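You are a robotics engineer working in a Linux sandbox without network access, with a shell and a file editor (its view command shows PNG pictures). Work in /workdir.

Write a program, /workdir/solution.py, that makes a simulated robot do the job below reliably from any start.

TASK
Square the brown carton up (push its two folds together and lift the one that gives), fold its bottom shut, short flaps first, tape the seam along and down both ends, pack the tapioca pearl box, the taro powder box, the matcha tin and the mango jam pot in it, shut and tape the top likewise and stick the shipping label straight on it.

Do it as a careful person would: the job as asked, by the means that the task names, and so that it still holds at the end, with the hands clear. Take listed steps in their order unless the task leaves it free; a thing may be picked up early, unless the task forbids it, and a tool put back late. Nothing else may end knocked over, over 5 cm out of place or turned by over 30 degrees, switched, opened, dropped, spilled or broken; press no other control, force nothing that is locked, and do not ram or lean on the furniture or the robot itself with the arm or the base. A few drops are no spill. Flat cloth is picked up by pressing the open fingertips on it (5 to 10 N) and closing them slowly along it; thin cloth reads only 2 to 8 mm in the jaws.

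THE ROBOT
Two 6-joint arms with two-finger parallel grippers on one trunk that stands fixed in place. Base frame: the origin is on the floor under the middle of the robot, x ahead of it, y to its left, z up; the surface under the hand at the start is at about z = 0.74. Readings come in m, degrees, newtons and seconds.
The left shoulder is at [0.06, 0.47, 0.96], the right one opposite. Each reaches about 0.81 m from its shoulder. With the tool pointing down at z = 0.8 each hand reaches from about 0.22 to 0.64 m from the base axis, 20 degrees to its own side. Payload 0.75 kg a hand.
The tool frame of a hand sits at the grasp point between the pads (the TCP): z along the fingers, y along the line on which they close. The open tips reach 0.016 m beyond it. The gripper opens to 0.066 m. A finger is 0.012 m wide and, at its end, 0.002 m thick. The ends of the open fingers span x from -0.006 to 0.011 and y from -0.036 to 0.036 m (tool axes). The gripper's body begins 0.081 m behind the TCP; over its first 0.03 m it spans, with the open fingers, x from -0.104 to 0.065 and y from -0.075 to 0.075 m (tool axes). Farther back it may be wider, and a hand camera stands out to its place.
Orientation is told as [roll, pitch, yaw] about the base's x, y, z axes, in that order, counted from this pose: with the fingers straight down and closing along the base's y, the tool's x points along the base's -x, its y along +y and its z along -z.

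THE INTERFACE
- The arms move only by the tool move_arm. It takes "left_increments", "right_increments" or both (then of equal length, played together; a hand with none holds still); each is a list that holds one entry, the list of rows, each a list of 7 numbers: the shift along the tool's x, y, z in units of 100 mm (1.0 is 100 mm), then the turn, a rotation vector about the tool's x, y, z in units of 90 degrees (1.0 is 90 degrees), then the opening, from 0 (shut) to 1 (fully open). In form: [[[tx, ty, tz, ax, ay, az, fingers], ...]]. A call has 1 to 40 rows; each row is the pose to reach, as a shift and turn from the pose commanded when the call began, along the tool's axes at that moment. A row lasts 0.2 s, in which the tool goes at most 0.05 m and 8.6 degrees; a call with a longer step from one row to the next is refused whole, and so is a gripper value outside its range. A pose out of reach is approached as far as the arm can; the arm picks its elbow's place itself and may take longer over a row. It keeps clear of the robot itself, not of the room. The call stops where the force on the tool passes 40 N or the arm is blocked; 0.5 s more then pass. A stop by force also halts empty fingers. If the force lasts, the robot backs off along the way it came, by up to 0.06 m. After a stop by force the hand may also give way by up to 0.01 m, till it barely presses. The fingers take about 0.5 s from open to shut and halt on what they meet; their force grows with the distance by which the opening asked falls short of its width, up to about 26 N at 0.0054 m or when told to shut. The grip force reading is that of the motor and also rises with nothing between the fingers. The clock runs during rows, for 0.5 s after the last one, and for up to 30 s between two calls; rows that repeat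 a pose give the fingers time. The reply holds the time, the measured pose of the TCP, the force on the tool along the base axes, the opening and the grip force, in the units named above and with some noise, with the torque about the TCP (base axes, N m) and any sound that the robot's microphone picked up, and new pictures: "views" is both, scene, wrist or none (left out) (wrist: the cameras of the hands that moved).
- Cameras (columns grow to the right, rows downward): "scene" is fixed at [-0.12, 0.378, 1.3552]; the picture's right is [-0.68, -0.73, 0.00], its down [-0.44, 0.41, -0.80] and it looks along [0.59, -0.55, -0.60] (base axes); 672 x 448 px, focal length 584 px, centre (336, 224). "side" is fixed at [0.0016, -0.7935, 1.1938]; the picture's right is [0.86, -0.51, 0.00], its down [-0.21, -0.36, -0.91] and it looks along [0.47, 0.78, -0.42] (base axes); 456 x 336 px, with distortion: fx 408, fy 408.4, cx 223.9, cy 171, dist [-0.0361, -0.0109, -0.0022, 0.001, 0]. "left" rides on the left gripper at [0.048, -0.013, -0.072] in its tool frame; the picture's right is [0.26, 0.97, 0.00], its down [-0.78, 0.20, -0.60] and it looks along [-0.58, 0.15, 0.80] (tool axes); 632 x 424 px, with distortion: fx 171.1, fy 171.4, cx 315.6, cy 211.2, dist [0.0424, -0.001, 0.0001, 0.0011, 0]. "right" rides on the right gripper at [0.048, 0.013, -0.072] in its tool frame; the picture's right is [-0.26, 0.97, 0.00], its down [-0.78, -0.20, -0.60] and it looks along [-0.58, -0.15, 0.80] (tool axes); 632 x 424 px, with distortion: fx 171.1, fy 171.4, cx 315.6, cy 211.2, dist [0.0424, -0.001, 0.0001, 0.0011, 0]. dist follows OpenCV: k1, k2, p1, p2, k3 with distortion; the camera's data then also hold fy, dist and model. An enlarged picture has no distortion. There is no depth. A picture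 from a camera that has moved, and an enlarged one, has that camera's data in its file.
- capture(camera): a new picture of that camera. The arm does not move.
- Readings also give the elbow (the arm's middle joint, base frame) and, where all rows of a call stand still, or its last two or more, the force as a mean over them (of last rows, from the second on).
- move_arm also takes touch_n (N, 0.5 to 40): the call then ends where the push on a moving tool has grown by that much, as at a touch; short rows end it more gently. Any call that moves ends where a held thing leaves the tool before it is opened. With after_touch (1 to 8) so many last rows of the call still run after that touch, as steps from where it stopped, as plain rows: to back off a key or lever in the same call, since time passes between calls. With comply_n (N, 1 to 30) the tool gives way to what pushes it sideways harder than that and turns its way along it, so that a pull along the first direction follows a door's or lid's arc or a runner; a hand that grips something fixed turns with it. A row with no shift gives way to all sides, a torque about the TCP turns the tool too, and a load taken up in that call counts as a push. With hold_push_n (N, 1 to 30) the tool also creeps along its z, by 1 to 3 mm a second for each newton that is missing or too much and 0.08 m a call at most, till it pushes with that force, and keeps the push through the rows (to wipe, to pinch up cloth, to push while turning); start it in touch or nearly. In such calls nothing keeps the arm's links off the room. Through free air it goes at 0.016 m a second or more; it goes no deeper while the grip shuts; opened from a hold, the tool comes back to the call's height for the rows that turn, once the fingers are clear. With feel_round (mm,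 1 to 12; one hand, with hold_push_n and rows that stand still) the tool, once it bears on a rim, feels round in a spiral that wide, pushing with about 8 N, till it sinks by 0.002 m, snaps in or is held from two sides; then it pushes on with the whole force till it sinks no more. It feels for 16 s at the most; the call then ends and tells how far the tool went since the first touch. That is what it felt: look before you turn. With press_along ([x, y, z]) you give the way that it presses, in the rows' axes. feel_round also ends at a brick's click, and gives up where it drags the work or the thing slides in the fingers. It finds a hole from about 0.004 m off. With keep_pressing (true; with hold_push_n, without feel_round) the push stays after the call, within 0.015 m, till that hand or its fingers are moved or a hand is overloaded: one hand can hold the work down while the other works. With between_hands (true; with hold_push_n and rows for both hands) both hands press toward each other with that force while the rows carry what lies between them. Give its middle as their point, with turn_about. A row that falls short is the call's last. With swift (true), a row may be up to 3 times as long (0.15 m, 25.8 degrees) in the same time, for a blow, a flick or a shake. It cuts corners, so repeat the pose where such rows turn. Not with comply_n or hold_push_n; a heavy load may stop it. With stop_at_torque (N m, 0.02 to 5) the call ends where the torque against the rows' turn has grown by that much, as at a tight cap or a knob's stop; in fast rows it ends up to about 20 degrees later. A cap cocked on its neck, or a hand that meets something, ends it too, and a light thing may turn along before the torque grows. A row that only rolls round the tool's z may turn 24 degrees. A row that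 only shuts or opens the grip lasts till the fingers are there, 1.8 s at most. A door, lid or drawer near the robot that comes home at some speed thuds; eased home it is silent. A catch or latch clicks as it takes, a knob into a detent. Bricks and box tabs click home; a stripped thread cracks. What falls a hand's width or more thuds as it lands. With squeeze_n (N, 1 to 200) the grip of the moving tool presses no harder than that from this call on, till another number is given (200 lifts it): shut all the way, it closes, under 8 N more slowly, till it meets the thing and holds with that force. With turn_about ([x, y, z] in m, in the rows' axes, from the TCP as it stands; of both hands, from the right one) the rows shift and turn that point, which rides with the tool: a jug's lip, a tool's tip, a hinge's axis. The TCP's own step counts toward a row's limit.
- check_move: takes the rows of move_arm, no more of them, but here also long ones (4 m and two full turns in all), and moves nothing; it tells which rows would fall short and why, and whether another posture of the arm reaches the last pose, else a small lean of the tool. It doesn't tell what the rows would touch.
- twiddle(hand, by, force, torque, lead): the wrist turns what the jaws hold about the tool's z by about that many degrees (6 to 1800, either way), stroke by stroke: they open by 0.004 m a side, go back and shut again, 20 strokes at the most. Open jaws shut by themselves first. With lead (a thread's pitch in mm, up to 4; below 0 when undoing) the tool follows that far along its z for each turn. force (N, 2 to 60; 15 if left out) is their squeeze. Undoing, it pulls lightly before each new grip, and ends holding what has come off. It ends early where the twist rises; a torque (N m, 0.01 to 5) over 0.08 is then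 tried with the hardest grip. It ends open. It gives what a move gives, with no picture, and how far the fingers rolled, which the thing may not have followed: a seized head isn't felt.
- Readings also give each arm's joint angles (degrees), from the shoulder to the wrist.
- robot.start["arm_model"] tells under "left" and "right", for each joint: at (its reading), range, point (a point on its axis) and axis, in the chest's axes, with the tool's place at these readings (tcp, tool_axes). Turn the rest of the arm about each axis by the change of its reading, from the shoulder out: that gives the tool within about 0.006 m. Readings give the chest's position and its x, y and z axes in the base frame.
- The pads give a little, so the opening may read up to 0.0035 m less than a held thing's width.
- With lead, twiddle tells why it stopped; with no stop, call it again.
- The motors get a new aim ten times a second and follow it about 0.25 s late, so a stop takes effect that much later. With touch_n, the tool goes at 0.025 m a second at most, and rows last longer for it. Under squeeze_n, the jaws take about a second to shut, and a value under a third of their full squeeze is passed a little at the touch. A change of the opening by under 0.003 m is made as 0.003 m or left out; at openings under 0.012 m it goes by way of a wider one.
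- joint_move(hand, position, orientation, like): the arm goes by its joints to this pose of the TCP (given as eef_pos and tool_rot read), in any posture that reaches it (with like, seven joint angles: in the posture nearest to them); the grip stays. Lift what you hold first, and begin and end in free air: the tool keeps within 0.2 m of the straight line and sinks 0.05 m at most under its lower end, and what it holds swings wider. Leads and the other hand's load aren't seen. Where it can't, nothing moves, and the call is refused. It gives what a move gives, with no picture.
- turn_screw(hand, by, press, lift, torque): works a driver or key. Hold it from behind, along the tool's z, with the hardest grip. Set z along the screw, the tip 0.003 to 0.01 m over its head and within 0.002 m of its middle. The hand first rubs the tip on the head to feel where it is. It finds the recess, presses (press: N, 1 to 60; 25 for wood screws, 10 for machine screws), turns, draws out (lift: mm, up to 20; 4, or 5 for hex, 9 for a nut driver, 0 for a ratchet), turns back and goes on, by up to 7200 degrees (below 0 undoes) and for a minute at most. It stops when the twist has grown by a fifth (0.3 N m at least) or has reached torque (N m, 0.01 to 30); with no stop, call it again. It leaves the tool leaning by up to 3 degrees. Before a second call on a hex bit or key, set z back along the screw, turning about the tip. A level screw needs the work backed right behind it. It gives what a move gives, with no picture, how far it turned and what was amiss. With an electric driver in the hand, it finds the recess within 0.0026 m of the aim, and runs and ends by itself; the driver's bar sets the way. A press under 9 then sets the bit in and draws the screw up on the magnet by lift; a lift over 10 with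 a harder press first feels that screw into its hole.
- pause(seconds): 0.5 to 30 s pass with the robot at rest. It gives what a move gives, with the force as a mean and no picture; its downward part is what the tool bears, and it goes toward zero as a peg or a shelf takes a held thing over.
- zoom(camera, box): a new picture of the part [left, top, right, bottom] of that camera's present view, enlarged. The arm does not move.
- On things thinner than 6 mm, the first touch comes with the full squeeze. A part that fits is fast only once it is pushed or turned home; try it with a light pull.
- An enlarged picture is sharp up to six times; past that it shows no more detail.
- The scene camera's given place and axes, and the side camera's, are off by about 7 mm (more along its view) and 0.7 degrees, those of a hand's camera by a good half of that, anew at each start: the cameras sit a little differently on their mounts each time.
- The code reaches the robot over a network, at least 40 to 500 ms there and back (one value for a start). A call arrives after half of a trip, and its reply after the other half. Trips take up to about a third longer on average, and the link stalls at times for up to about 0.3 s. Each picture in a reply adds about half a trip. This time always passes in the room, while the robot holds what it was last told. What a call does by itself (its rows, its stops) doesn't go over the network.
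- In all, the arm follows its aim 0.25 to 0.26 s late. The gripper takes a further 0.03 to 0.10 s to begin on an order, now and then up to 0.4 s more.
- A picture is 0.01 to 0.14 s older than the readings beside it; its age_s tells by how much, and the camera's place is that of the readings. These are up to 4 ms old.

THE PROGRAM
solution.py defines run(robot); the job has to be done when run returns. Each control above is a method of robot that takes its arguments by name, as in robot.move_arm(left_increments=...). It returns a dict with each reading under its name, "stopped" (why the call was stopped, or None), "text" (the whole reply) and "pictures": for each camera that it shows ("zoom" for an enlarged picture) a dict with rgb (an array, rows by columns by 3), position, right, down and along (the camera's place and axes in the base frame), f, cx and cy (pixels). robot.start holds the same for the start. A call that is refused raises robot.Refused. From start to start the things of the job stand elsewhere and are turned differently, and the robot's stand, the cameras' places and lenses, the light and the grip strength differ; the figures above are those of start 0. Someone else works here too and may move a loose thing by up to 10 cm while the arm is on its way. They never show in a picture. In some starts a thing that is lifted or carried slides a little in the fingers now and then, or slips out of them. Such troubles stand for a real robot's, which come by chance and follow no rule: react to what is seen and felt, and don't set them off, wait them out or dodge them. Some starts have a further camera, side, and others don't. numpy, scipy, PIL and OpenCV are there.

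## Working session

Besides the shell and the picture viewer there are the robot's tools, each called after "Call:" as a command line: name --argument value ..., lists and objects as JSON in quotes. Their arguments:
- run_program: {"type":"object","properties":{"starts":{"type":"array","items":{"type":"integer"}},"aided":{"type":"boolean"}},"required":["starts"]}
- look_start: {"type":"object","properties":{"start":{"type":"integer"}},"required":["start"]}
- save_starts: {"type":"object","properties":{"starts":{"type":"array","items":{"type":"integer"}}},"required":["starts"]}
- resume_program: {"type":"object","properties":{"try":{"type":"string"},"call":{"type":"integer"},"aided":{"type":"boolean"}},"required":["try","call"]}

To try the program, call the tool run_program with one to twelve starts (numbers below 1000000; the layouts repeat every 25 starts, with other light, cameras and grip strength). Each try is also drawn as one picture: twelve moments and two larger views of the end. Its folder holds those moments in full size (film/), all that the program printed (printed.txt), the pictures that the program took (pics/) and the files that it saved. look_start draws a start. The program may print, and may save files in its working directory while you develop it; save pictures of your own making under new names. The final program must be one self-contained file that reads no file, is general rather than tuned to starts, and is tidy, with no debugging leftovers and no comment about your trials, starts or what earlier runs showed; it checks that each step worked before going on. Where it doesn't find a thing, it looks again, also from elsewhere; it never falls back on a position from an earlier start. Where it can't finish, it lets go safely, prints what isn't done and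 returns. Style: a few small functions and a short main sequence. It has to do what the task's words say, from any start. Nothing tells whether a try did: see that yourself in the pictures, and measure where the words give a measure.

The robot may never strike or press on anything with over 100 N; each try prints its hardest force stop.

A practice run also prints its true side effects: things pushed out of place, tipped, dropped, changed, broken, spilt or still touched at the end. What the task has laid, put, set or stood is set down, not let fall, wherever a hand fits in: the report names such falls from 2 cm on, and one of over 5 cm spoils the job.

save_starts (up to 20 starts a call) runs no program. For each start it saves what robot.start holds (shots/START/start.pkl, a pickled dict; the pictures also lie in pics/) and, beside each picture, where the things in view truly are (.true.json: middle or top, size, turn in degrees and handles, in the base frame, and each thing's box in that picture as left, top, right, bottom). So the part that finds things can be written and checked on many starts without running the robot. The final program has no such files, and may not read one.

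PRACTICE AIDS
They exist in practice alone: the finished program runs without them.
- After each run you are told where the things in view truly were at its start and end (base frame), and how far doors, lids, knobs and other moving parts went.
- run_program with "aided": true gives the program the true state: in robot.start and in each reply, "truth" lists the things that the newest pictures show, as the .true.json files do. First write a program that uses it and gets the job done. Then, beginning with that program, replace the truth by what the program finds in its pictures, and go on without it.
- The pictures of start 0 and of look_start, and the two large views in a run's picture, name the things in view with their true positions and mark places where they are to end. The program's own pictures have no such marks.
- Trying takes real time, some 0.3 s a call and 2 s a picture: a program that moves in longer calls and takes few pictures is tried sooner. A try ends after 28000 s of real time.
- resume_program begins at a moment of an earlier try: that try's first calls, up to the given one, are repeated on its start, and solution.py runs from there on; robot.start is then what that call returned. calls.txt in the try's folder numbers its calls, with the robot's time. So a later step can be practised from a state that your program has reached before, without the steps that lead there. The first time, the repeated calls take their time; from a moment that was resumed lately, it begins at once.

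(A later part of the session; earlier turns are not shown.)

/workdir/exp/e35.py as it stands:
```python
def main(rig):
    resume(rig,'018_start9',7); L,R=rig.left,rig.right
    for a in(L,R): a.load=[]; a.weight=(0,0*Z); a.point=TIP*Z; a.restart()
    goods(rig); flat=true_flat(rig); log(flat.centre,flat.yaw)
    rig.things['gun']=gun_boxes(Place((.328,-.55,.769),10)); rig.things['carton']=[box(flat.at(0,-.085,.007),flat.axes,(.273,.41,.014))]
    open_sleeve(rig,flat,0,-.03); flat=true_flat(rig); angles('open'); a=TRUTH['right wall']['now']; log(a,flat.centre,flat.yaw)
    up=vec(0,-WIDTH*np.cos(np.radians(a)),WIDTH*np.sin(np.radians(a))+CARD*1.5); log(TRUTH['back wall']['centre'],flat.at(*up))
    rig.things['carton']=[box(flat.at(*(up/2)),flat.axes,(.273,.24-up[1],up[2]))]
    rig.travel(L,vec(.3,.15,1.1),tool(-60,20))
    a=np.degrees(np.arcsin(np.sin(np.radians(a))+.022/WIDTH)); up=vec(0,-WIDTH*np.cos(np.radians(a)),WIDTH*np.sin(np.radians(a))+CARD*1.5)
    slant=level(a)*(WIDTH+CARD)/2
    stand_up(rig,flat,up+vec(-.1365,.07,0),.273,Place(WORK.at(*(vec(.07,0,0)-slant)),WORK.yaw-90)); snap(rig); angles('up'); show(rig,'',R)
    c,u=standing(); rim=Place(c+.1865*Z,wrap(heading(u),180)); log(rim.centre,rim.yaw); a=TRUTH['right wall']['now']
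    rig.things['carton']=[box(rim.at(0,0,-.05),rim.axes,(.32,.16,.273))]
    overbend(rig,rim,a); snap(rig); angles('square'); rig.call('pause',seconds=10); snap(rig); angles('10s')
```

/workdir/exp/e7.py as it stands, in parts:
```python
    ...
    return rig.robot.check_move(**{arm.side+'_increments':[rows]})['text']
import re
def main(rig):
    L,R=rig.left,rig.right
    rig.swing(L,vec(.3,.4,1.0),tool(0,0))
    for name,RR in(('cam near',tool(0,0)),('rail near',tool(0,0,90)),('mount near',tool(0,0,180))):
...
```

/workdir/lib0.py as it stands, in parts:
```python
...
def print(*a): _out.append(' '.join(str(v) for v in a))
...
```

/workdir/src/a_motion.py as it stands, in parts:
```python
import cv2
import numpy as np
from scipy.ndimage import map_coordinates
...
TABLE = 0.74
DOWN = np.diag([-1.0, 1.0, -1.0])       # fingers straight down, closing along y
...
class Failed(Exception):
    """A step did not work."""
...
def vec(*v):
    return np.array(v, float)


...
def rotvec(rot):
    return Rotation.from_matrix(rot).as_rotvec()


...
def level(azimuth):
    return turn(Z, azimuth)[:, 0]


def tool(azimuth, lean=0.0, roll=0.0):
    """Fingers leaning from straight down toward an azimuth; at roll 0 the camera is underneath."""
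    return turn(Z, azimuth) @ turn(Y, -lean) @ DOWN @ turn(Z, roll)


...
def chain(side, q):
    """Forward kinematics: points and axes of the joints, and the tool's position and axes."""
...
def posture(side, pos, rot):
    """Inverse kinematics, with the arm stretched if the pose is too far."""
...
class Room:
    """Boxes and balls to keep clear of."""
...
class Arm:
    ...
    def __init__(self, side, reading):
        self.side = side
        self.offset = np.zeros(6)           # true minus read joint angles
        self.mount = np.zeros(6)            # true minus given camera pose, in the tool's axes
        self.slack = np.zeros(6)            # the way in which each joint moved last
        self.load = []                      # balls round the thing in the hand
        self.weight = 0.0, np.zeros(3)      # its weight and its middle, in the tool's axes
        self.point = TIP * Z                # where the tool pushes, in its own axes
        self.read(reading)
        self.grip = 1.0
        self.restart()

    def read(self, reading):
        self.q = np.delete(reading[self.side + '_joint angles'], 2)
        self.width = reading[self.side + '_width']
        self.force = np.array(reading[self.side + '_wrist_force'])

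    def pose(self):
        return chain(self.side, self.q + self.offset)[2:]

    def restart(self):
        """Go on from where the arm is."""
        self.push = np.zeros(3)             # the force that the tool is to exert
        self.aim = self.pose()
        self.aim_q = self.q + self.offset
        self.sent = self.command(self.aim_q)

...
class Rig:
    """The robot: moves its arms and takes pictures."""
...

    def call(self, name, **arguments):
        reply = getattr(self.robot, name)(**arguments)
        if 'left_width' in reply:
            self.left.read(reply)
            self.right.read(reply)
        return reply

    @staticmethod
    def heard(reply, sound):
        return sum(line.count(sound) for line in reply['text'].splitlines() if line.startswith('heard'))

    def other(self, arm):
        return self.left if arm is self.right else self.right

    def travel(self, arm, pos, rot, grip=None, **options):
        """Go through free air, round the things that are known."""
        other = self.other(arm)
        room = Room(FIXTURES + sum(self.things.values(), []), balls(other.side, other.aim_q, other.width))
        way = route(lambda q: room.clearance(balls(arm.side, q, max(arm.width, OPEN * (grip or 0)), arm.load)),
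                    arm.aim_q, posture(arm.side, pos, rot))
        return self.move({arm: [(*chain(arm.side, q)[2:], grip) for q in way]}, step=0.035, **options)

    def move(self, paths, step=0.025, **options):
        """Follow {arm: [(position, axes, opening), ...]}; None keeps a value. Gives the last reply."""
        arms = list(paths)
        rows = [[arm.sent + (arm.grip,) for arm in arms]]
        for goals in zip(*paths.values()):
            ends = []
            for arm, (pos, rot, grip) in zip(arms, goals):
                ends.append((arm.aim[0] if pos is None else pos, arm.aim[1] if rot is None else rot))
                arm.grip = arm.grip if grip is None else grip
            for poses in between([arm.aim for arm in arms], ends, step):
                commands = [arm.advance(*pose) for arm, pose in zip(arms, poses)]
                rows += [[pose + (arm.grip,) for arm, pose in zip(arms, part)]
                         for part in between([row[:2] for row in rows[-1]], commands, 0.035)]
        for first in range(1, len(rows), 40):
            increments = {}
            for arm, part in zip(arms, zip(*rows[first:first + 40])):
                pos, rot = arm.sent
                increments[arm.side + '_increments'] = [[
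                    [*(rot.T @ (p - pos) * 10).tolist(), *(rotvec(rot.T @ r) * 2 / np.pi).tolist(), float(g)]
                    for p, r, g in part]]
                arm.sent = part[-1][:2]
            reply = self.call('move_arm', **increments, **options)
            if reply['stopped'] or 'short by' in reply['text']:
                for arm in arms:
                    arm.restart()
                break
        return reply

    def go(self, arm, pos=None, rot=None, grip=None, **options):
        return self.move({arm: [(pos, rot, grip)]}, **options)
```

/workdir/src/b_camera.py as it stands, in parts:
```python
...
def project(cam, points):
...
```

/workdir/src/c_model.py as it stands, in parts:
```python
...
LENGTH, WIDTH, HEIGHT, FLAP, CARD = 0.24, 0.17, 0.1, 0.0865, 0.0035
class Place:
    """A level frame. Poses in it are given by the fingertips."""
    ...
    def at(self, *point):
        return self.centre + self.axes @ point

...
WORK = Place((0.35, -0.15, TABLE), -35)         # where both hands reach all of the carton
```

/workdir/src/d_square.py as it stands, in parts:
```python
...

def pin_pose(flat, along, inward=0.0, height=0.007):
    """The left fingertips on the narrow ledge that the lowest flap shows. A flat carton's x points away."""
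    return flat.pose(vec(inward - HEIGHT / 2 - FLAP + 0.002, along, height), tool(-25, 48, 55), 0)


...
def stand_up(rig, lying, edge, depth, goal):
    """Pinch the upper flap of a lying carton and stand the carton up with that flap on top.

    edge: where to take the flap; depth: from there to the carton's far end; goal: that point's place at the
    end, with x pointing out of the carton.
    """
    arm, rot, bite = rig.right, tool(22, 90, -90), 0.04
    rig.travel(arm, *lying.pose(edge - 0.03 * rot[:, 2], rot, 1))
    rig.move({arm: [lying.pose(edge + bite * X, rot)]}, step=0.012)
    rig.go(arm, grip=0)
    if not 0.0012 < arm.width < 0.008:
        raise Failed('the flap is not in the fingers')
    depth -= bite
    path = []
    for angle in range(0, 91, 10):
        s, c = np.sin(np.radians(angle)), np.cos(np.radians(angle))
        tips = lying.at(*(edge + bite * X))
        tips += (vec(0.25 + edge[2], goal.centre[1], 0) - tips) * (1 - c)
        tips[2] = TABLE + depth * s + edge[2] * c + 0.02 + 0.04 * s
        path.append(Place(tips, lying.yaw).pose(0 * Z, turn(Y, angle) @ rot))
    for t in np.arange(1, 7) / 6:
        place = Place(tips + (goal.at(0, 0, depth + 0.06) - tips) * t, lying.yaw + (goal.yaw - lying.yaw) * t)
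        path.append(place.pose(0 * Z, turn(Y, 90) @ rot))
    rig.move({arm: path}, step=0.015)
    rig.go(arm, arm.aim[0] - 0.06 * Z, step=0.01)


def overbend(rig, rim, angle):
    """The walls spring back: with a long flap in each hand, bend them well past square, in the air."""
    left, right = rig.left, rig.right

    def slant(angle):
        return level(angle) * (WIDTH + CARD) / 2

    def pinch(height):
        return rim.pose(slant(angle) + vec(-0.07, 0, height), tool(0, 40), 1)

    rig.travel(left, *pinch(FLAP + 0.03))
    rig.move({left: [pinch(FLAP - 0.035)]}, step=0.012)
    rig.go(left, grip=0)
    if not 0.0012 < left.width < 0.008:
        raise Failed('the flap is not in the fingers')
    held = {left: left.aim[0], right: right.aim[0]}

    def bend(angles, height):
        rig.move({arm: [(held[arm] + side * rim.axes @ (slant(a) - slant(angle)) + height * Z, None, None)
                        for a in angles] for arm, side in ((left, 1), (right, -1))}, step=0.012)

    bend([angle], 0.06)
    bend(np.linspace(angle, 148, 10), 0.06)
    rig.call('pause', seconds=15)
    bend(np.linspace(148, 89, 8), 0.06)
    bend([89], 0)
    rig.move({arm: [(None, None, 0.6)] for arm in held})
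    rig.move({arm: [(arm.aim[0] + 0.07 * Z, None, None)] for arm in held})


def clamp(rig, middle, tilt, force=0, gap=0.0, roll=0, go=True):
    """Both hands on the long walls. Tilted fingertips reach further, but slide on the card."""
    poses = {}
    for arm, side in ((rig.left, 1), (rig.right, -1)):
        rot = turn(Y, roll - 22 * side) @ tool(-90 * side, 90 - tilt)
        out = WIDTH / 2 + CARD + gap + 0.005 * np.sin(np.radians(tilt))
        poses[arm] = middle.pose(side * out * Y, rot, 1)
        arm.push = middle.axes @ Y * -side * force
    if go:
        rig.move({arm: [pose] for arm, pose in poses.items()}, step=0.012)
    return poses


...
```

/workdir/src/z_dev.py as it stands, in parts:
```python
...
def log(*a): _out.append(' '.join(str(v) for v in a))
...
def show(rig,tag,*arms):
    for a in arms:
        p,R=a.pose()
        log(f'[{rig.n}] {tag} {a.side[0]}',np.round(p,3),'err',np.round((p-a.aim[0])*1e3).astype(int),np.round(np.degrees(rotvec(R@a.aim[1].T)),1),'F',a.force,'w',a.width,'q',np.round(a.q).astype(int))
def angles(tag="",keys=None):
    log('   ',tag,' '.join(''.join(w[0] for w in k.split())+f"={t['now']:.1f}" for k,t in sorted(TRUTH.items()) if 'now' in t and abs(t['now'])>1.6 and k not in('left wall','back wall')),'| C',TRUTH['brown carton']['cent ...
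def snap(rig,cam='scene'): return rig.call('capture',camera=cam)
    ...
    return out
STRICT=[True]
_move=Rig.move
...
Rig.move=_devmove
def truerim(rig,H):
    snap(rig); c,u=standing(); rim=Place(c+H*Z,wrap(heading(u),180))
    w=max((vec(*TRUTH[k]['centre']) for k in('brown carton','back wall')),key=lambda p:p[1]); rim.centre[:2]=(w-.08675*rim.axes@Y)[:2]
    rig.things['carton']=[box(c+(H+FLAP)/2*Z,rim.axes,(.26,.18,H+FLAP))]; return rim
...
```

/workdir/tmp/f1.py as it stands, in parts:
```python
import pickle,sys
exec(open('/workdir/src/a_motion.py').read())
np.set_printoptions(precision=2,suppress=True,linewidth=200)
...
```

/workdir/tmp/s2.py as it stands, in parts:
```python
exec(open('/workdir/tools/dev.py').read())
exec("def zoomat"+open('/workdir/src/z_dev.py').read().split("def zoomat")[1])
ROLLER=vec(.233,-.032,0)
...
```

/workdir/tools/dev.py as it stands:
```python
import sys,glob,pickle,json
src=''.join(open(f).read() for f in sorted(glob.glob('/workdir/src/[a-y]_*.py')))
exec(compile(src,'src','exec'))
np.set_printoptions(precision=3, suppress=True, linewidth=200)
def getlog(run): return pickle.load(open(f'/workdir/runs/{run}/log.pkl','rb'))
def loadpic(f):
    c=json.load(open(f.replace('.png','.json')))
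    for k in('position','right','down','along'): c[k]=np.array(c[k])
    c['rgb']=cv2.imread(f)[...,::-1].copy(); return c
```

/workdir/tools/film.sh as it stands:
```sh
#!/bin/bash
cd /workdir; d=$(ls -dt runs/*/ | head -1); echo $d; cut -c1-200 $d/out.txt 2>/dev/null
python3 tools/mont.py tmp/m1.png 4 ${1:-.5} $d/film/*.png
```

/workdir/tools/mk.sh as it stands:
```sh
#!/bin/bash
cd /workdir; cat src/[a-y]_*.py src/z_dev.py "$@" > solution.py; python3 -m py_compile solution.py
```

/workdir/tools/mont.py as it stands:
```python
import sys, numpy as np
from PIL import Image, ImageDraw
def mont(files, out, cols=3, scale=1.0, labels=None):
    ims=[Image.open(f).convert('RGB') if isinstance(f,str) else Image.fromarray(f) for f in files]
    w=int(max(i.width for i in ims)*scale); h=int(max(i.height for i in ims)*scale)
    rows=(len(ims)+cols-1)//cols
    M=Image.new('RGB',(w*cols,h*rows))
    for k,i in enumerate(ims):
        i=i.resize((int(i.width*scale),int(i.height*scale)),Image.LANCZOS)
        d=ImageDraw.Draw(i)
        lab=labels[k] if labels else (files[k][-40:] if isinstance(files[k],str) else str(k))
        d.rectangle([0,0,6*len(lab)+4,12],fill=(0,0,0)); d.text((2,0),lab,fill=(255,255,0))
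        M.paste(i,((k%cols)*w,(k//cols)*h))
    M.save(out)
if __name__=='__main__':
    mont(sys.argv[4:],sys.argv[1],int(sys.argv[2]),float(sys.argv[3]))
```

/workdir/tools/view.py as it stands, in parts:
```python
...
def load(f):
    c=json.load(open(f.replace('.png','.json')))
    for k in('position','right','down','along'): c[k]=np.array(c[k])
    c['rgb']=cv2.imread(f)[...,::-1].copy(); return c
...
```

```bash
cd /workdir && python3 - <<'E'
p='/workdir/src/d_square.py'; s=open(p).read()
s=s.replace("(goal.at(0, 0, depth + 0.06) - tips) * t,","(goal.at(0, 0, depth + 0.07) - tips) * t * t,").replace("0.02 + 0.04 * s","0.02 + 0.05 * s").replace("rig.go(arm, arm.aim[0] - 0.06 * Z, step=0.01)","rig.go(arm, arm.aim[0] - 0.07 * Z, step=0.01)")
s=s.replace("""    def bend(angles, height):
        rig.move({arm: [(held[arm] + side * rim.axes @ (slant(a) - slant(angle)) + height * Z, None, None)
                        for a in angles] for arm, side in ((left, 1), (right, -1))}, step=0.012)

    bend([angle], 0.06)
    bend(np.linspace(angle, 148, 10), 0.06)
    rig.call('pause', seconds=15)
    bend(np.linspace(148, 89, 8), 0.06)
    bend([89], 0)
""","""    def bend(angles, shift):
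        rig.move({arm: [(held[arm] + side * rim.axes @ (slant(a) - slant(angle)) + shift, None, None)
                        for a in angles] for arm, side in ((left, 1), (right, -1))}, step=0.012)

    home = (WORK.centre - rim.centre) * (1, 1, 0)
    bend([angle], 0.06 * Z)
    bend(np.linspace(angle, 148, 10), 0.06 * Z)
    rig.call('pause', seconds=15)
    DEV(rig, 'bent')
    bend(np.linspace(148, 89, 8), 0.06 * Z)
    bend([89], home + 0.06 * Z)
    bend([89], home)
    DEV(rig, 'down')
""")
open(p,'w').write(s)
p='/workdir/exp/e35.py'; s=open(p).read()
s=s.replace("-.1365,.07,0","-.1365,.06,0").replace("WORK.at(*(vec(.07,0,0)-slant))","WORK.at(*(vec(.06,0,0)-slant))+.04*X")
s="def DEV(rig,tag): snap(rig); angles(tag); show(rig,tag,rig.left,rig.right)\n"+s
open(p,'w').write(s)
E
tools/mk.sh exp/e35.py
```

```text
(no output)
```

Call:
resume_program --try "018_start9" --call 7 --aided true

```text
start 9: the program ran to its end; ended at 156 s after 43 calls; force stops 0; side effects: parcel right bottom is still touched; picture: runs/072_start9/film.png
truly, at the start (base frame, m): brown carton middle [0.39, -0.105, 0.742], turned -90.0 degrees; tapioca pearl box middle [0.25, 0.088, 0.76], turned -162.0 degrees; brown carton inside top [0.345, -0.105, 0.828], turned -90.0 degrees; taro powder box middle [0.399, 0.269, 0.758], turned 6.0 degrees; matcha tin middle [0.445, 0.09, 0.76], turned -90.0 degrees; mango jam pot middle [0.379, 0.181, 0.76], turned -120.0 degrees; shipping label middle [0.555, 0.14, 0.815], turned -90.0 degrees; brown carton left bottom flap middle [0.3, -0.07, 0.749], turned to 0.0 degrees (shut 90.0, open 0.0); brown carton front bottom flap middle [0.296, -0.105, 0.742], turned to 0.0 degrees (shut 90.0, open 0.0); brown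 carton left wall middle [0.39, -0.07, 0.749], turned to 2.0 degrees (shut 90.0, open 0.0); label feeder middle [0.581, 0.14, 0.777], turned -90.0 degrees; brown carton back bottom flap middle [0.296, -0.275, 0.752], turned to 0.0 degrees (shut 90.0, open 0.0); brown carton left top flap middle [0.48, -0.07, 0.749], turned to 0.0 degrees (shut 90.0, open 0.0); brown carton back wall middle [0.39, -0.275, 0.752], turned to 178.0 degrees (shut 90.0, open 0.0); brown carton front top flap middle [0.484, -0.105, 0.742], turned to 0.0 degrees (shut 90.0, open 0.0); brown carton right bottom flap middle [0.3, -0.31, 0.745], turned to -0.0 degrees (shut 90.0, open 0.0)
truly, at the end (base frame, m): brown carton middle [0.402, -0.086, 0.876], turned 147.0 degrees; tapioca pearl box middle [0.25, 0.088, 0.76], turned -162.0 degrees; brown carton inside top [0.355, -0.158, 0.921], turned 147.0 degrees; taro powder box middle [0.399, 0.269, 0.758], turned 6.0 degrees; matcha tin middle [0.445, 0.09, 0.76], turned -90.0 degrees; mango jam pot middle [0.379, 0.181, 0.76], turned -120.0 degrees; shipping label middle [0.555, 0.14, 0.815], turned -90.0 degrees; brown carton front bottom flap middle [0.403, -0.085, 0.97], turned to -1.4 degrees (shut 90.0, open 0.0); brown carton left bottom flap middle [0.456, -0.224, 0.966], turned to -1.4 degrees (shut 90.0, open 0.0); brown carton back bottom flap middle [0.303, -0.229, 0.97], turned to -0.3 degrees (shut 90.0, open 0.0); brown carton right bottom flap middle [0.25, -0.09, 0.966], turned to -1.3 degrees (shut 90.0, open 0.0); brown carton left wall middle [0.455, -0.223, 0.876], turned to 88.2 degrees (shut 90.0, open 0.0); brown carton back wall middle [0.303, -0.228, 0.876], turned to 91.8 degrees (shut 90.0, open 0.0); brown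 carton right wall middle [0.25, -0.091, 0.876], turned to 88.2 degrees (shut 90.0, open 0.0); brown carton left top flap middle [0.455, -0.223, 0.787], turned to 0.0 degrees (shut 90.0, open 0.0); brown carton front top flap middle [0.402, -0.086, 0.783], turned to 0.4 degrees (shut 90.0, open 0.0)
truly, parts that move: brown carton left bottom flap turns from 90 (shut) to 0 (open) degrees: 0 at the start, -2.5 to 0.5 on the way, -1.4 at the end; brown carton front bottom flap turns from 90 (shut) to 0 (open) degrees: 0 at the start, -2.8 to 1.5 on the way, -1.4 at the end; brown carton left wall turns from 90 (shut) to 0 (open) degrees: 2 at the start, 2 to 135 on the way, 88.2 at the end; brown carton back bottom flap turns from 90 (shut) to 0 (open) degrees: 0 at the start, -4.5 to 1.8 on the way, -0.3 at the end; brown carton left top flap turns from 90 (shut) to 0 (open) degrees: 0 at the start, 0 to 0 on the way, 0 at the end; brown carton back wall turns from 90 (shut) to 0 (open) degrees: 178 at the start, 45 to 178 on the way, 91.8 at the end; brown carton front top flap turns from 90 (shut) to 0 (open) degrees: 0 at the start, 0 to 0.6 on the way, 0.4 at the end; brown carton right bottom flap turns from 90 (shut) to 0 (open) degrees: -0 at the start, -11.6 to 1.5 on the way, -1.3 at the end
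```

```bash
cd /workdir && tools/film.sh .5
```

```text
runs/072_start9/
[ 0.459 -0.086  0.74 ] 3.0
    open rw=55.4 | C [0.461, -0.082, 0.742] -86.0 0
55.4 [ 0.461 -0.082  0.74 ] 4.0
[0.468, -0.178, 0.885] [ 0.4677 -0.1783  0.8852]
    up rw=64.3 | C [0.432, -0.09, 0.877] 145.0 90
[38]  r [ 0.365 -0.233  0.986] err [-1  1 -2] [-0.3  0.4 -0.1] F [ 1.  -0.9  2.9] w 0.0026 q [ 50   4 101 -24  74  91]
[ 0.3575 -0.1335  0.9265] -35.0
    bent lbf=-2.5 rbf=-11.4 rw=135.0 | C [0.344, -0.042, 0.936] 149.0 91
[45] bent l [ 0.269 -0.001  1.046] err [12  6 -4] [-0.2  0.7  2.4] F [ 5.3 -3.8 -2.6] w 0.0027 q [ 75  11  87 -29  55  52]
[45] bent r [ 0.469 -0.26   1.046] err [-6 11 -1] [0.4 1.2 1.9] F [-5.2  0.1 -0.8] w 0.0027 q [ 36  14  77 -21  82  71]
    down fbf=-2.1 rbf=-2.3 rw=88.4 | C [0.404, -0.083, 0.881] 146.0 91
[49] down l [ 0.333 -0.035  0.991] err [-2 -1  1] [-1.4  1.5  1.4] F [-0.2 -0.3  6.1] w 0.0026 q [ 68  22  81 -26  45  47]
[49] down r [ 0.384 -0.278  0.991] err [2 0 3] [-0.1 -0.3  0.1] F [ 2.2  0.  11.1] w 0.0027 q [ 42   1 105 -25  70  85]
[50] TEXT left hand out of reach, approached as far as the arm can: row 1 (row 1: the arm can't take that pose from this posture; short by 0.0 m and 3.0 degrees)
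Traceback (most recent call last):
  File "solution.py", line 831, in run
    try: main(rig)
         ~~~~^^^^^
  File "solution.py", line 925, in main
    overbend(rig,rim,a); snap(rig); angles('square'); rig.call('pause',seconds=10); snap(rig); angles('10s')
    ~~~~~~~~^^^^^^^^^^^
  File "solution.py", line 422, in overbend
    rig.move({arm: [(None, None, 0.6)] for arm in held})
    ~~~~~~~~^^^^^^^^^^^^^^^^^^^^^^^^^^^^^^^^^^^^^^^^^^^^
  File "solution.py", line 887, in _devmove
    return must(r) if STRICT[0] and 'touch_n' not in k else r
           ~~~~^^^
  File "solution.py", line 869, in must
    if r['stopped'] or 'short by' in r['text']: raise Failed('stop')
                                                ^^^^^^^^^^^^^^^^^^^^
<run_path>.Failed: stop
```

```bash
cd /workdir && python3 - <<'E'
exec(open('/workdir/tools/dev.py').read())
print(getlog('071_start9')[-1]['reply']['stopped'])
L=getlog('072_start9')
print(L[-1]['args']); print(L[-1]['reply']['text'][-420:])
for e in L[-4:]:
    r=e['reply']; print(e['n'],e['name'],r.get('left_eef_pos'),r.get('left_tool_rot'),r.get('left_wrist_force'),r.get('left_joint angles'))
    s=e['arms']['left']['sent']; print('   sent',s[0],Rotation.from_matrix(s[1]@DOWN.T).as_euler('xyz',degrees=True),posture('left',*s))
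import glob,collections
c=collections.Counter()
for f in sorted(glob.glob('/workdir/runs/*/log.pkl')):
    seen=set()
    for e in pickle.load(open(f,'rb')):
        try: t=e['reply']['text']
        except Exception: continue
        for l in t.split('\n'):
            if 'short by' in l: c[l[:230]]+=1
for k,v in c.items(): print(v,k)
E
```

```text
stopped in row 7 (right hand): the force on the tool passed its limit at 40 N (the readings are from after the stop); the commanded pose is now the measured one
{'left_increments': [[[0.0, 0.0, 0.0, 2.4601170789681925e-17, -1.766974823035289e-17, -2.220865626367734e-17, 0.6]]], 'right_increments': [[[0.0, 0.0, 0.0, 7.396035303869563e-19, -3.3812181422656245e-17, -1.1194975729865272e-18, 0.6]]]}
.58]
right_ft_torque: [-0.07, 0.02, -0.02]
right_width: 0.0396
right_grasp_force: 0.0
right_joint angles: [42.4, 0.6, 0.0, 105.2, -25.0, 70.3, 84.7]
right_elbow: [0.106, -0.4281, 1.2588]
left joints allow a turn about the tool's z of: [220.0, -120.0]
right joints allow a turn about the tool's z of: [90.0, -260.0]
chest position: [0.0001, -0.0001, 0.9598]
chest axes: [[1.0, 0.0, 0.0], [0.0, 1.0, 0.0], [0.0, 0.0, 1.0]]
47 move_arm [0.3348, -0.0311, 1.048] [-1.2, -38.4, -35.3] [-2.0, 5.1, -2.7] [67.5, 20.6, 0.0, 72.2, -22.4, 54.9, 39.4]
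   sent [ 0.335 -0.032  1.06 ] [ -1.708 -39.672 -35.182] [ 67.667  19.896  71.713 -22.853  54.854  39.483]
48 move_arm [0.3336, -0.0303, 0.9907] [-3.5, -38.2, -32.1] [-0.2, -0.3, 6.1] [67.5, 21.9, 0.0, 81.3, -25.6, 45.3, 47.1]
   sent [ 0.335 -0.031  0.994] [ -1.173 -39.358 -35.31 ] [ 67.667  21.67   81.53  -27.156  44.877  45.894]
49 capture None None None None
   sent [ 0.335 -0.031  0.994] [ -1.173 -39.358 -35.31 ] [ 67.667  21.67   81.53  -27.156  44.877  45.894]
50 move_arm [0.3344, -0.0299, 0.99] [-3.9, -38.0, -31.7] [0.7, -0.5, 0.2] [67.3, 22.0, 0.0, 81.3, -25.2, 45.2, 47.1]
   sent [ 0.335 -0.031  0.994] [ -1.173 -39.358 -35.31 ] [ 67.667  21.67   81.53  -27.156  44.877  45.894]
1 left hand would fall short: row 1 (row 1: joint 2 at its end (1 is at the shoulder); short by 0.09 m and 0.0 degrees; no clear posture reaches the last pose from here)
1 right hand out of reach, approached as far as the arm can: row 3 (row 3: the arm would meet the robot's body; short by 0.009 m and 0.0 degrees)
1 right hand out of reach, approached as far as the arm can: row 4 (row 4: the arm would meet the robot's body; short by 0.01 m and 0.0 degrees)
1 right hand out of reach, approached as far as the arm can: row 5 (row 5: the arm would meet the robot's body; short by 0.006 m and 0.0 degrees)
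3 right hand out of reach, approached as far as the arm can: row 1 (row 1: the arm would meet the robot's body; short by 0.005 m and 0.0 degrees)
1 right hand out of reach, approached as far as the arm can: row 1 (row 1: the arm would meet the robot's body; short by 0.004 m and 0.0 degrees)
1 right hand out of reach, approached as far as the arm can: row 12 (row 12: the arm would meet the robot's body; short by 0.005 m and 0.0 degrees)
1 left hand out of reach, approached as far as the arm can: row 6 (row 6: joint 2 at its end (1 is at the shoulder); short by 0.007 m and 0.0 degrees)
2 left hand out of reach, approached as far as the arm can: row 18 (row 18: joint 2 at its end (1 is at the shoulder); short by 0.005 m and 0.0 degrees)
1 left hand out of reach, approached as far as the arm can: row 1 (row 1: the arm can't take that pose from this posture; short by 0.0 m and 3.0 degrees)
```

```bash
cd /workdir && python3 - <<'E'
p='/workdir/src/a_motion.py'; s=open(p).read()
s=s.replace("import cv2\n","import re\n\nimport cv2\n",1)
s=s.replace("""        self.grip = 1.0
        self.restart()
""","""        self.grip = 1.0
        self.lost = False                   # whether the pose last commanded is uncertain
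        self.restart()
""")
s=s.replace("""        other = self.other(arm)
        room = Room(""","""        if arm.lost:
            self.anchor(arm)
        other = self.other(arm)
        room = Room(""")
s=s.replace("""    def travel(self,""","""    def anchor(self, arm):
        \"\"\"Moves are told relative to the last command; one absolute move makes that command known again.\"\"\"
        pos, rot = arm.sent
        try:
            self.call('joint_move', hand=arm.side, position=pos.tolist(), like=np.insert(arm.q, 2, 0).tolist(),
                      orientation=Rotation.from_matrix(rot @ DOWN.T).as_euler('xyz', degrees=True).tolist())
            arm.lost = False
        except self.robot.Refused:
            pass

    def travel(self,""",1)
i=s.index("            if reply['stopped'] or 'short by'"); j=s.index("        return reply\n\n    def go")
s=s[:i]+"""            self.judge(reply, arms)
"""+s[j:]
s=s.replace("""    def go(self,""","""    @staticmethod
    def judge(reply, arms):
        short = [(float(m), float(d)) for m, d in re.findall(r'short by ([\\d.]+) m and ([\\d.]+) deg', reply['text'])]
        for arm in arms:
            arm.lost |= bool(reply['stopped'] or short)
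            if reply['stopped']:
                arm.restart()
                arm.sent = chain(arm.side, arm.q)[2:]
        if reply['stopped'] or any(m > 0.012 or d > 8 for m, d in short):
            raise Failed('an arm was stopped' if reply['stopped'] else 'a pose is out of reach')

    def go(self,""",1)
open(p,'w').write(s)
p='/workdir/src/z_dev.py'; s=open(p).read()
i=s.index("STRICT=[True]"); j=s.index("def truerim")
s=s[:i]+s[j:]
open(p,'w').write(s)
p='/workdir/src/d_square.py'; s=open(p).read()
i=s.index("def overbend"); j=s.index("def clamp")
s=s[:i]+'''def overbend(rig, rim, angle):
    """The walls spring back: with a long flap in each hand, bend them well past square, in the air."""
    left, right = rig.left, rig.right

    def pinch(height):
        return rim.pose(slant(angle) + vec(-0.04, 0, height), tool(0, 35), 1)

    rig.travel(left, *pinch(FLAP + 0.03))
    rig.move({left: [pinch(FLAP - 0.03)]}, step=0.012)
    rig.go(left, grip=0)
    if not 0.0012 < left.width < 0.008:
        raise Failed('the flap is not in the fingers')
    held = {left: left.aim[0], right: right.aim[0]}

    def bend(to, shift, torque=0):
        apart = 2 * slant(to) - 0.1 * X
        for arm, side in ((left, 1), (right, -1)):
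            arm.push = side * rim.axes @ apart * torque / (0.2 * slant(to)[1])
        rig.move({arm: [(held[arm] + side * rim.axes @ (slant(to) - slant(angle)) + shift, None, None)]
                  for arm, side in ((left, 1), (right, -1))}, step=0.012)

    bend(angle, 0.06 * Z)
    for to in np.linspace(angle, 146, 7)[1:]:
        bend(to, 0.06 * Z, 0.27 * min(1, (to - angle) / 50))
    rig.call('pause', seconds=15)
    DEV(rig, 'bent')
    for to in np.linspace(146, 89, 5)[1:]:
        bend(to, 0.06 * Z, 0.27 * (to - 89) / 57)
    for height in (0.06, 0.003):
        bend(89, (WORK.centre - rim.centre) * (1, 1, 0) + height * Z)
    DEV(rig, 'down')
    rig.move({arm: [(None, None, 0.5)] for arm in held})
    rig.move({arm: [(arm.aim[0] + 0.07 * Z, None, None)] for arm in held})


'''+s[j:]
s=s.replace("def pin_pose(","""def slant(angle):
    \"\"\"From the middle of a standing carton to the middle of its left wall, if its corners have this angle.\"\"\"
    return level(angle) * (WIDTH + CARD) / 2


def pin_pose(""",1)
open(p,'w').write(s)
E
cat >> exp/e35.py <<'E'
    show(rig,'free',L,R); L.sent=(L.sent[0]+vec(.004,0,.006),L.sent[1]); L.lost=True; rig.travel(L,vec(.35,.1,1.05),tool(-50,20)); show(rig,'anchored',L)
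E
tools/mk.sh exp/e35.py
```

```text
(no output)
```

Call:
resume_program --try "018_start9" --call 7 --aided true

```text
start 9: the program ran to its end; ended at 178 s after 57 calls; force stops 0; side effects: none; picture: runs/073_start9/film.png
truly, at the start (base frame, m): brown carton middle [0.39, -0.105, 0.742], turned -90.0 degrees; tapioca pearl box middle [0.25, 0.088, 0.76], turned -162.0 degrees; brown carton inside top [0.345, -0.105, 0.828], turned -90.0 degrees; taro powder box middle [0.399, 0.269, 0.758], turned 6.0 degrees; matcha tin middle [0.445, 0.09, 0.76], turned -90.0 degrees; mango jam pot middle [0.379, 0.181, 0.76], turned -120.0 degrees; shipping label middle [0.555, 0.14, 0.815], turned -90.0 degrees; brown carton left bottom flap middle [0.3, -0.07, 0.749], turned to 0.0 degrees (shut 90.0, open 0.0); brown carton front bottom flap middle [0.296, -0.105, 0.742], turned to 0.0 degrees (shut 90.0, open 0.0); brown carton left wall middle [0.39, -0.07, 0.749], turned to 2.0 degrees (shut 90.0, open 0.0); label feeder middle [0.581, 0.14, 0.777], turned -90.0 degrees; brown carton back bottom flap middle [0.296, -0.275, 0.752], turned to 0.0 degrees (shut 90.0, open 0.0); brown carton left top flap middle [0.48, -0.07, 0.749], turned to 0.0 degrees (shut 90.0, open 0.0); brown carton back wall middle [0.39, -0.275, 0.752], turned to 178.0 degrees (shut 90.0, open 0.0); brown carton front top flap middle [0.484, -0.105, 0.742], turned to 0.0 degrees (shut 90.0, open 0.0); brown carton right bottom flap middle [0.3, -0.31, 0.745], turned to -0.0 degrees (shut 90.0, open 0.0)
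truly, at the end (base frame, m): brown carton middle [0.402, -0.084, 0.876], turned 144.0 degrees; tapioca pearl box middle [0.25, 0.088, 0.76], turned -162.0 degrees; brown carton inside top [0.352, -0.154, 0.921], turned 144.0 degrees; taro powder box middle [0.399, 0.269, 0.758], turned 6.0 degrees; matcha tin middle [0.445, 0.09, 0.76], turned -90.0 degrees; mango jam pot middle [0.379, 0.181, 0.76], turned -120.0 degrees; shipping label middle [0.555, 0.14, 0.815], turned -90.0 degrees; brown carton left bottom flap middle [0.45, -0.225, 0.966], turned to -1.0 degrees (shut 90.0, open 0.0); brown carton back bottom flap middle [0.298, -0.223, 0.97], turned to -0.3 degrees (shut 90.0, open 0.0); brown carton front bottom flap middle [0.402, -0.084, 0.97], turned to 0.0 degrees (shut 90.0, open 0.0); brown carton left wall middle [0.449, -0.225, 0.876], turned to 89.0 degrees (shut 90.0, open 0.0); brown carton back wall middle [0.298, -0.223, 0.876], turned to 91.0 degrees (shut 90.0, open 0.0); brown carton right bottom flap middle [0.252, -0.082, 0.966], turned to 1.2 degrees (shut 90.0, open 0.0); brown carton right wall middle [0.252, -0.082, 0.876], turned to 89.0 degrees (shut 90.0, open 0.0); brown carton left top flap middle [0.449, -0.225, 0.787], turned to 0.0 degrees (shut 90.0, open 0.0); brown carton back top flap middle [0.298, -0.223, 0.783], turned to -0.0 degrees (shut 90.0, open 0.0)
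truly, parts that move: brown carton left bottom flap turns from 90 (shut) to 0 (open) degrees: 0 at the start, -1.1 to 0.5 on the way, -1 at the end; brown carton front bottom flap turns from 90 (shut) to 0 (open) degrees: 0 at the start, -1.5 to 0.6 on the way, 0 at the end; brown carton left wall turns from 90 (shut) to 0 (open) degrees: 2 at the start, 2 to 135 on the way, 89 at the end; brown carton back bottom flap turns from 90 (shut) to 0 (open) degrees: 0 at the start, -4.7 to 0.7 on the way, -0.3 at the end; brown carton left top flap turns from 90 (shut) to 0 (open) degrees: 0 at the start, 0 to 0 on the way, 0 at the end; brown carton back wall turns from 90 (shut) to 0 (open) degrees: 178 at the start, 45 to 178 on the way, 91 at the end; brown carton front top flap turns from 90 (shut) to 0 (open) degrees: 0 at the start, 0 to 0.6 on the way, 0.6 at the end; brown carton right bottom flap turns from 90 (shut) to 0 (open) degrees: -0 at the start, -0 to 1.5 on the way, 1.2 at the end
```

```bash
cd /workdir && tools/film.sh .5 | tail -n +6; tail -4 runs/073*/calls.txt
```

```text
    up rw=64.4 | C [0.432, -0.09, 0.877] 145.0 90
[38]  r [ 0.364 -0.232  0.987] err [-1  1 -1] [-0.3  0.4 -0.2] F [-0.2 -0.3  3.6] w 0.0026 q [ 50   4 101 -24  74  91]
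[ 0.357  -0.1335  0.9265] -35.0
    bent bbf=-1.8 rw=135.0 | C [0.339, -0.042, 0.937] 150.0 90
[50] bent l [ 0.296 -0.017  1.053] err [10  7 -3] [-0.1  0.5  2.7] F [  9.7 -11.9  -0.3] w 0.0027 q [ 71  17  75 -21  62  43]
[50] bent r [ 0.466 -0.261  1.045] err [-6 11 -3] [0.2 1.3 1.8] F [-8.   8.5  0.2] w 0.0029 q [ 36  13  78 -22  82  71]
    down rw=89.2 | C [0.402, -0.081, 0.88] 145.0 90
[57] down l [ 0.361 -0.052  0.996] err [ 0  0 -3] [ 0.5  0.3 -0.2] F [ 0.7 -1.5  1. ] w 0.0026 q [ 65  30  65 -17  56  34]
[57] down r [ 0.382 -0.277  0.99 ] err [-1  0 -1] [-0.3  0.4 -0.5] F [0.  1.6 0.8] w 0.0026 q [ 43   1 105 -24  71  85]
    square rw=89.0 | C [0.402, -0.084, 0.876] 144.0 90
    10s rw=89.0 | C [0.402, -0.084, 0.876] 144.0 90
[62] free l [ 0.359 -0.053  1.067] err [-2 -2 -2] [-0.   0.4 -0.2] F [-1.   2.9 -0.6] w 0.0335 q [ 65  30  51 -15  68  30]
[62] free r [ 0.381 -0.276  1.065] err [-1  2  4] [ 0.8  0.1 -0.4] F [ 1.3  0.6 -0.3] w 0.0326 q [ 42  -2  94 -23  83  80]
[64] anchored l [0.35  0.1   1.051] err [0 0 1] [-0.4 -0.   0.2] F [ 3.6 -3.7  1.6] w 0.0335 q [51  7 85  2 68  0]
61 172.5 s pause
62 172.9 s capture
63 174.2 s joint_move
64 177.9 s move_arm
```

```bash
cd /workdir
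python3 - <<'E'
p='/workdir/src/d_square.py'; s=open(p).read()
s=s.replace("146","137").replace("(to - 89) / 57","(to - 89) / 48")
s=''.join(l for l in s.splitlines(True) if 'DEV(' not in l)
open(p,'w').write(s)
E
python3 tools/mont.py tmp/m1.png 4 .52 shots/{1,2,5,8,13,17,22,31}/pics/000_scene.png shots/{1,5,17,31}/pics/000_right.png shots/{1,5,17,31}/pics/000_left.png; cat shots/1/pics/000_right.json | tr -d ' \n' | cut -c1-600
```

```text
{"position":[0.228,-0.0677,1.1264],"right":[0.2517,0.9677,-0.0152],"down":[0.7788,-0.1931,0.5968],"along":[0.5746,-0.1621,-0.8022],"f":171.1,"cx":315.6,"cy":211.2,"fy":171.4,"dist":[0.0424,-0.001,0.0001,0.0011,0],"model":"radial","age_s":0.089}
```

View /workdir/tmp/m1.png

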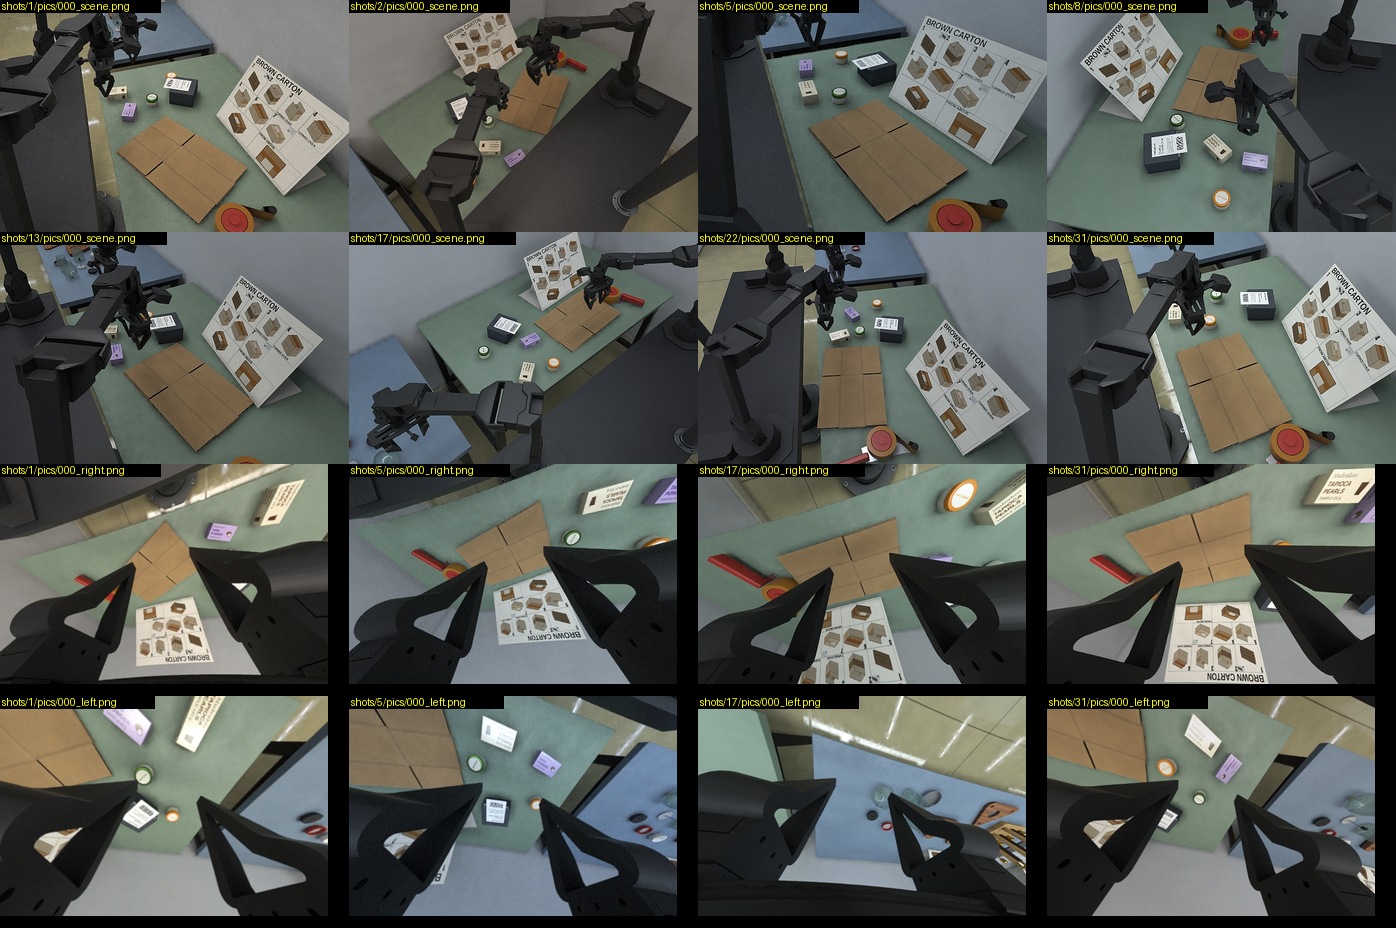

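```bash
cd /workdir && cat > tmp/v2.py <<'E'
exec(open('/workdir/tools/dev.py').read())
ALL=pickle.load(open('tmp/layouts.pkl','rb'))
rows=[];cols={}
for s in range(40):
    S=pickle.load(open(f'shots/{s}/start.pkl','rb')); P=S['pictures']; T=ALL[s%25]
    o=[]
    for h in('left','right'):
        c=P[h]; q=np.delete(S[h+'_joint angles'],2); p,R=chain(h,q)[2:]
        o.append((c['rgb'].shape[1],c['rgb'].shape[0],c['f'],*(R.T@(c['position']-p)*1e3),*(R.T@c['along']),c['dist'][0] if 'dist' in c else 0,*S[h+'_eef_pos']))
    rows+=o
    if s<14: print(s,np.round(o[1][:10],2).tolist(),'scene',P['scene']['rgb'].shape[:2],round(P['scene']['f']),np.round(P['scene']['position'],2),'dist' in P['scene'],'side' in P)
    for cn in P:
        c=P[cn]; rgb=cv2.blur(c['rgb'].astype(np.float32),(3,3)); H,W=rgb.shape[:2]
        def at(pts):
            uv=project(c,pts); ok=(uv>1).all(1)&(uv[:,0]<W-2)&(uv[:,1]<H-2); v=rgb[uv[ok,1].astype(int),uv[ok,0].astype(int)]; return v[v.sum(1)>170]
        G=np.stack(np.meshgrid(np.arange(.26,.62,.01),np.arange(-.6,.35,.01),[TABLE]),-1).reshape(-1,3); v=at(G); v=v[v[:,1]>v[:,0]*1.04]
        if len(v)<100: continue
        t=np.median(v,0); cols.setdefault('table',[]).append((t[0]/t[1],t[2]/t[1],t[1]))
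        f=Place(T['brown carton']['centre'],T['brown carton']['yaw']); v=at(np.array([f.at(u,w,.008) for u in np.arange(-.08,.26,.02) for w in np.arange(-.1,.1,.02)])); v=v[v[:,0]>v[:,1]]
        if len(v)>20: m=np.median(v,0)/t; cols.setdefault('card',[]).append((m[0]/m[1],m[2]/m[1],m[1]))
rows=np.array(rows); print(rows[::2].min(0),rows[::2].max(0),rows[1::2].min(0),rows[1::2].max(0),sep='\n')
for k,v in cols.items(): print(k,np.percentile(v,[0,5,50,95,100],axis=0).T)
E
python3 tmp/v2.py
```

```text
0 [632.0, 424.0, 171.1, 47.81, 11.92, -73.51, -0.58, -0.15, 0.8, 0.04] scene (448, 672) 584 [-0.12  0.38  1.36] False True
1 [632.0, 424.0, 171.1, 48.7, 13.55, -73.36, -0.58, -0.15, 0.8, 0.04] scene (448, 672) 486 [ 0.28 -0.72  1.51] False True
2 [632.0, 424.0, 171.1, 47.92, 13.15, -72.61, -0.58, -0.15, 0.8, 0.04] scene (448, 672) 416 [-0.07  0.37  1.64] False True
3 [632.0, 424.0, 171.1, 47.23, 12.31, -74.35, -0.58, -0.15, 0.8, 0.04] scene (448, 672) 615 [ 0.17 -0.8   1.89] False True
4 [632.0, 424.0, 171.1, 49.46, 12.59, -73.28, -0.58, -0.15, 0.8, 0.04] scene (448, 672) 615 [ 0.22 -0.83  1.47] False True
5 [632.0, 424.0, 171.1, 49.3, 11.8, -73.37, -0.58, -0.15, 0.8, 0.04] scene (448, 672) 581 [ 0.16 -0.73  1.36] False True
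6 [632.0, 424.0, 171.1, 48.12, 11.11, -73.14, -0.58, -0.15, 0.8, 0.04] scene (448, 672) 609 [ 0.13 -0.66  1.44] False True
7 [632.0, 424.0, 171.1, 48.9, 13.48, -73.3, -0.58, -0.15, 0.8, 0.04] scene (448, 672) 500 [0.81 0.13 1.61] False True
8 [632.0, 424.0, 171.1, 47.67, 12.12, -72.97, -0.58, -0.15, 0.8, 0.04] scene (448, 672) 512 [0.35 0.49 1.6 ] False True
9 [632.0, 424.0, 171.1, 47.39, 12.59, -73.03, -0.58, -0.15, 0.8, 0.04] scene (448, 672) 615 [ 0.19 -0.74  1.47] False True
10 [632.0, 424.0, 171.1, 47.43, 11.95, -73.73, -0.58, -0.15, 0.8, 0.04] scene (448, 672) 507 [ 0.46 -0.85  1.42] False True
11 [632.0, 424.0, 171.1, 48.31, 13.53, -73.2, -0.58, -0.15, 0.8, 0.04] scene (448, 672) 564 [ 0.05 -0.79  1.4 ] False True
12 [632.0, 424.0, 171.1, 48.13, 12.53, -73.46, -0.58, -0.15, 0.8, 0.04] scene (448, 672) 571 [ 0.11 -0.87  1.44] False True
13 [632.0, 424.0, 171.1, 48.75, 11.86, -73.25, -0.58, -0.15, 0.8, 0.04] scene (448, 672) 485 [ 0.17 -0.62  1.48] False True
[632.    424.    171.1    47.818 -13.768 -73.074  -0.579   0.152   0.801   0.042   0.26    0.045   0.975]
[632.    424.    171.1    49.619 -11.903 -71.94   -0.575   0.156   0.803   0.042   0.422   0.766   1.078]
[632.    424.    171.1    47.23   11.109 -74.351  -0.58   -0.155   0.8     0.042   0.268  -0.346   0.975]
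[632.    424.    171.1    51.134  14.223 -71.915  -0.575  -0.15    0.803   0.042   0.445  -0.034   1.08 ]
table [[  0.79    0.811   0.864   0.921   0.951]
 [  0.822   0.843   0.912   0.967   0.985]
 [ 95.    102.756 122.889 147.647 170.111]]
card [[1.341 1.371 1.401 1.412 1.42 ]
 [0.797 0.8   0.81  0.819 0.826]
 [0.757 0.796 0.871 0.954 1.019]]
```

```bash
cd /workdir && cat > tmp/v3.py <<'E'
exec(open('/workdir/tools/dev.py').read())
for s in range(12):
    S=pickle.load(open(f'shots/{s}/start.pkl','rb')); P=S['pictures']; h='right'
    c=P[h]; q=np.delete(S[h+'_joint angles'],2); p,R=chain(h,q)[2:]
    p2=np.array(S[h+'_eef_pos']); R2=Rotation.from_euler('xyz',S[h+'_tool_rot'],degrees=True).as_matrix()@DOWN
    print(s,(p2-p)*1e3,np.degrees(rotvec(R2@R.T)),R2.T@(c['position']-p2)*1e3,S['chest position'],np.round(S['chest axes'][0],4))
print({k:(v if np.size(v)<10 else '..') for k,v in S['arm_model']['right'].items()} if isinstance(S['arm_model']['right'],dict) else S['arm_model']['right'])
L=getlog('065_start9'); d=[]
for e in L:
    r=e['reply']
    if 'right_eef_pos' in r:
        for h in('left','right'):
            q=np.delete(r[h+'_joint angles'],2); p,R=chain(h,q)[2:]; d.append(np.array(r[h+'_eef_pos'])-p)
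print(np.mean(d,0)*1e3,np.std(d,0)*1e3,np.abs(d).max(0)*1e3)
print([k for k in L[-1]['reply']])
E
python3 tmp/v3.py | cut -c1-600
```

```text
0 [ 0.174 -0.244  0.342] [ 0.093 -0.077 -0.098] [ 47.902  12.209 -73.212] [-0.0001, 0.0001, 0.96] [1. 0. 0.]
1 [-0.114 -0.027  0.051] [ 0.033 -0.055 -0.088] [ 48.533  13.545 -73.343] [0.0001, -0.0001, 0.9601] [1. 0. 0.]
2 [-0.103 -0.228 -0.5  ] [-0.02  -0.049  0.003] [ 47.761  13.345 -73.162] [0.0001, 0.0001, 0.9599] [1. 0. 0.]
3 [ 0.002 -0.389  0.677] [ 0.159 -0.039 -0.097] [ 47.195  12.835 -73.677] [0.0002, -0.0001, 0.9601] [1. 0. 0.]
4 [-0.021 -0.136 -0.06 ] [-0.018  0.014  0.004] [ 49.451  12.702 -73.338] [-0.0, 0.0, 0.9598] [1. 0. 0.]
5 [-0.586 -0.298  0.045] [-0.012 -0.013 -0.027] [ 48.702  12.056 -73.347] [0.0001, -0.0, 0.96] [1. 0. 0.]
6 [ 0.199 -0.616  0.142] [ 0.03  -0.036 -0.009] [ 48.272  11.758 -73.031] [-0.0, -0.0, 0.96] [1. 0. 0.]
7 [-0.395 -0.113 -0.084] [ 0.005 -0.067  0.003] [ 48.42   13.598 -73.443] [0.0002, -0.0, 0.96] [1. 0. 0.]
8 [ 0.167 -0.489 -0.431] [-0.089 -0.016  0.004] [ 47.824  12.496 -73.438] [0.0002, 0.0001, 0.9601] [1. 0. 0.]
9 [-0.332 -0.086 -0.405] [-0.104  0.006  0.003] [ 47.066  12.538 -73.455] [0.0001, -0.0001, 0.9598] [1. 0. 0.]
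10 [ 0.091 -0.213  0.19 ] [ 0.049 -0.037 -0.108] [ 47.497  12.138 -73.565] [0.0, 0.0, 0.96] [1. 0. 0.]
11 [-0.    -0.209  0.218] [-0.008 -0.112 -0.096] [ 48.187  13.647 -73.08 ] [0.0, 0.0001, 0.9601] [1. 0. 0.]
{'at': [52.6, 19.82, 0.0, 65.17, -0.02, 95.97, 52.34], 'range': '..', 'point': '..', 'axis': '..', 'slides': [False, False, False, False, False, False, False], 'tcp': [0.3354, -0.11, 0.0885], 'tool_axes': [[-1.0, -0.0036, 0.0092], [-0.0037, 0.9999, -0.0134], [-0.0091, -0.0135, -0.9999]]}
[-0.206  0.026  0.201] [0.287 0.302 0.369] [0.961 0.859 1.393]
['stopped', 'text', 'taken', 'truth']
```

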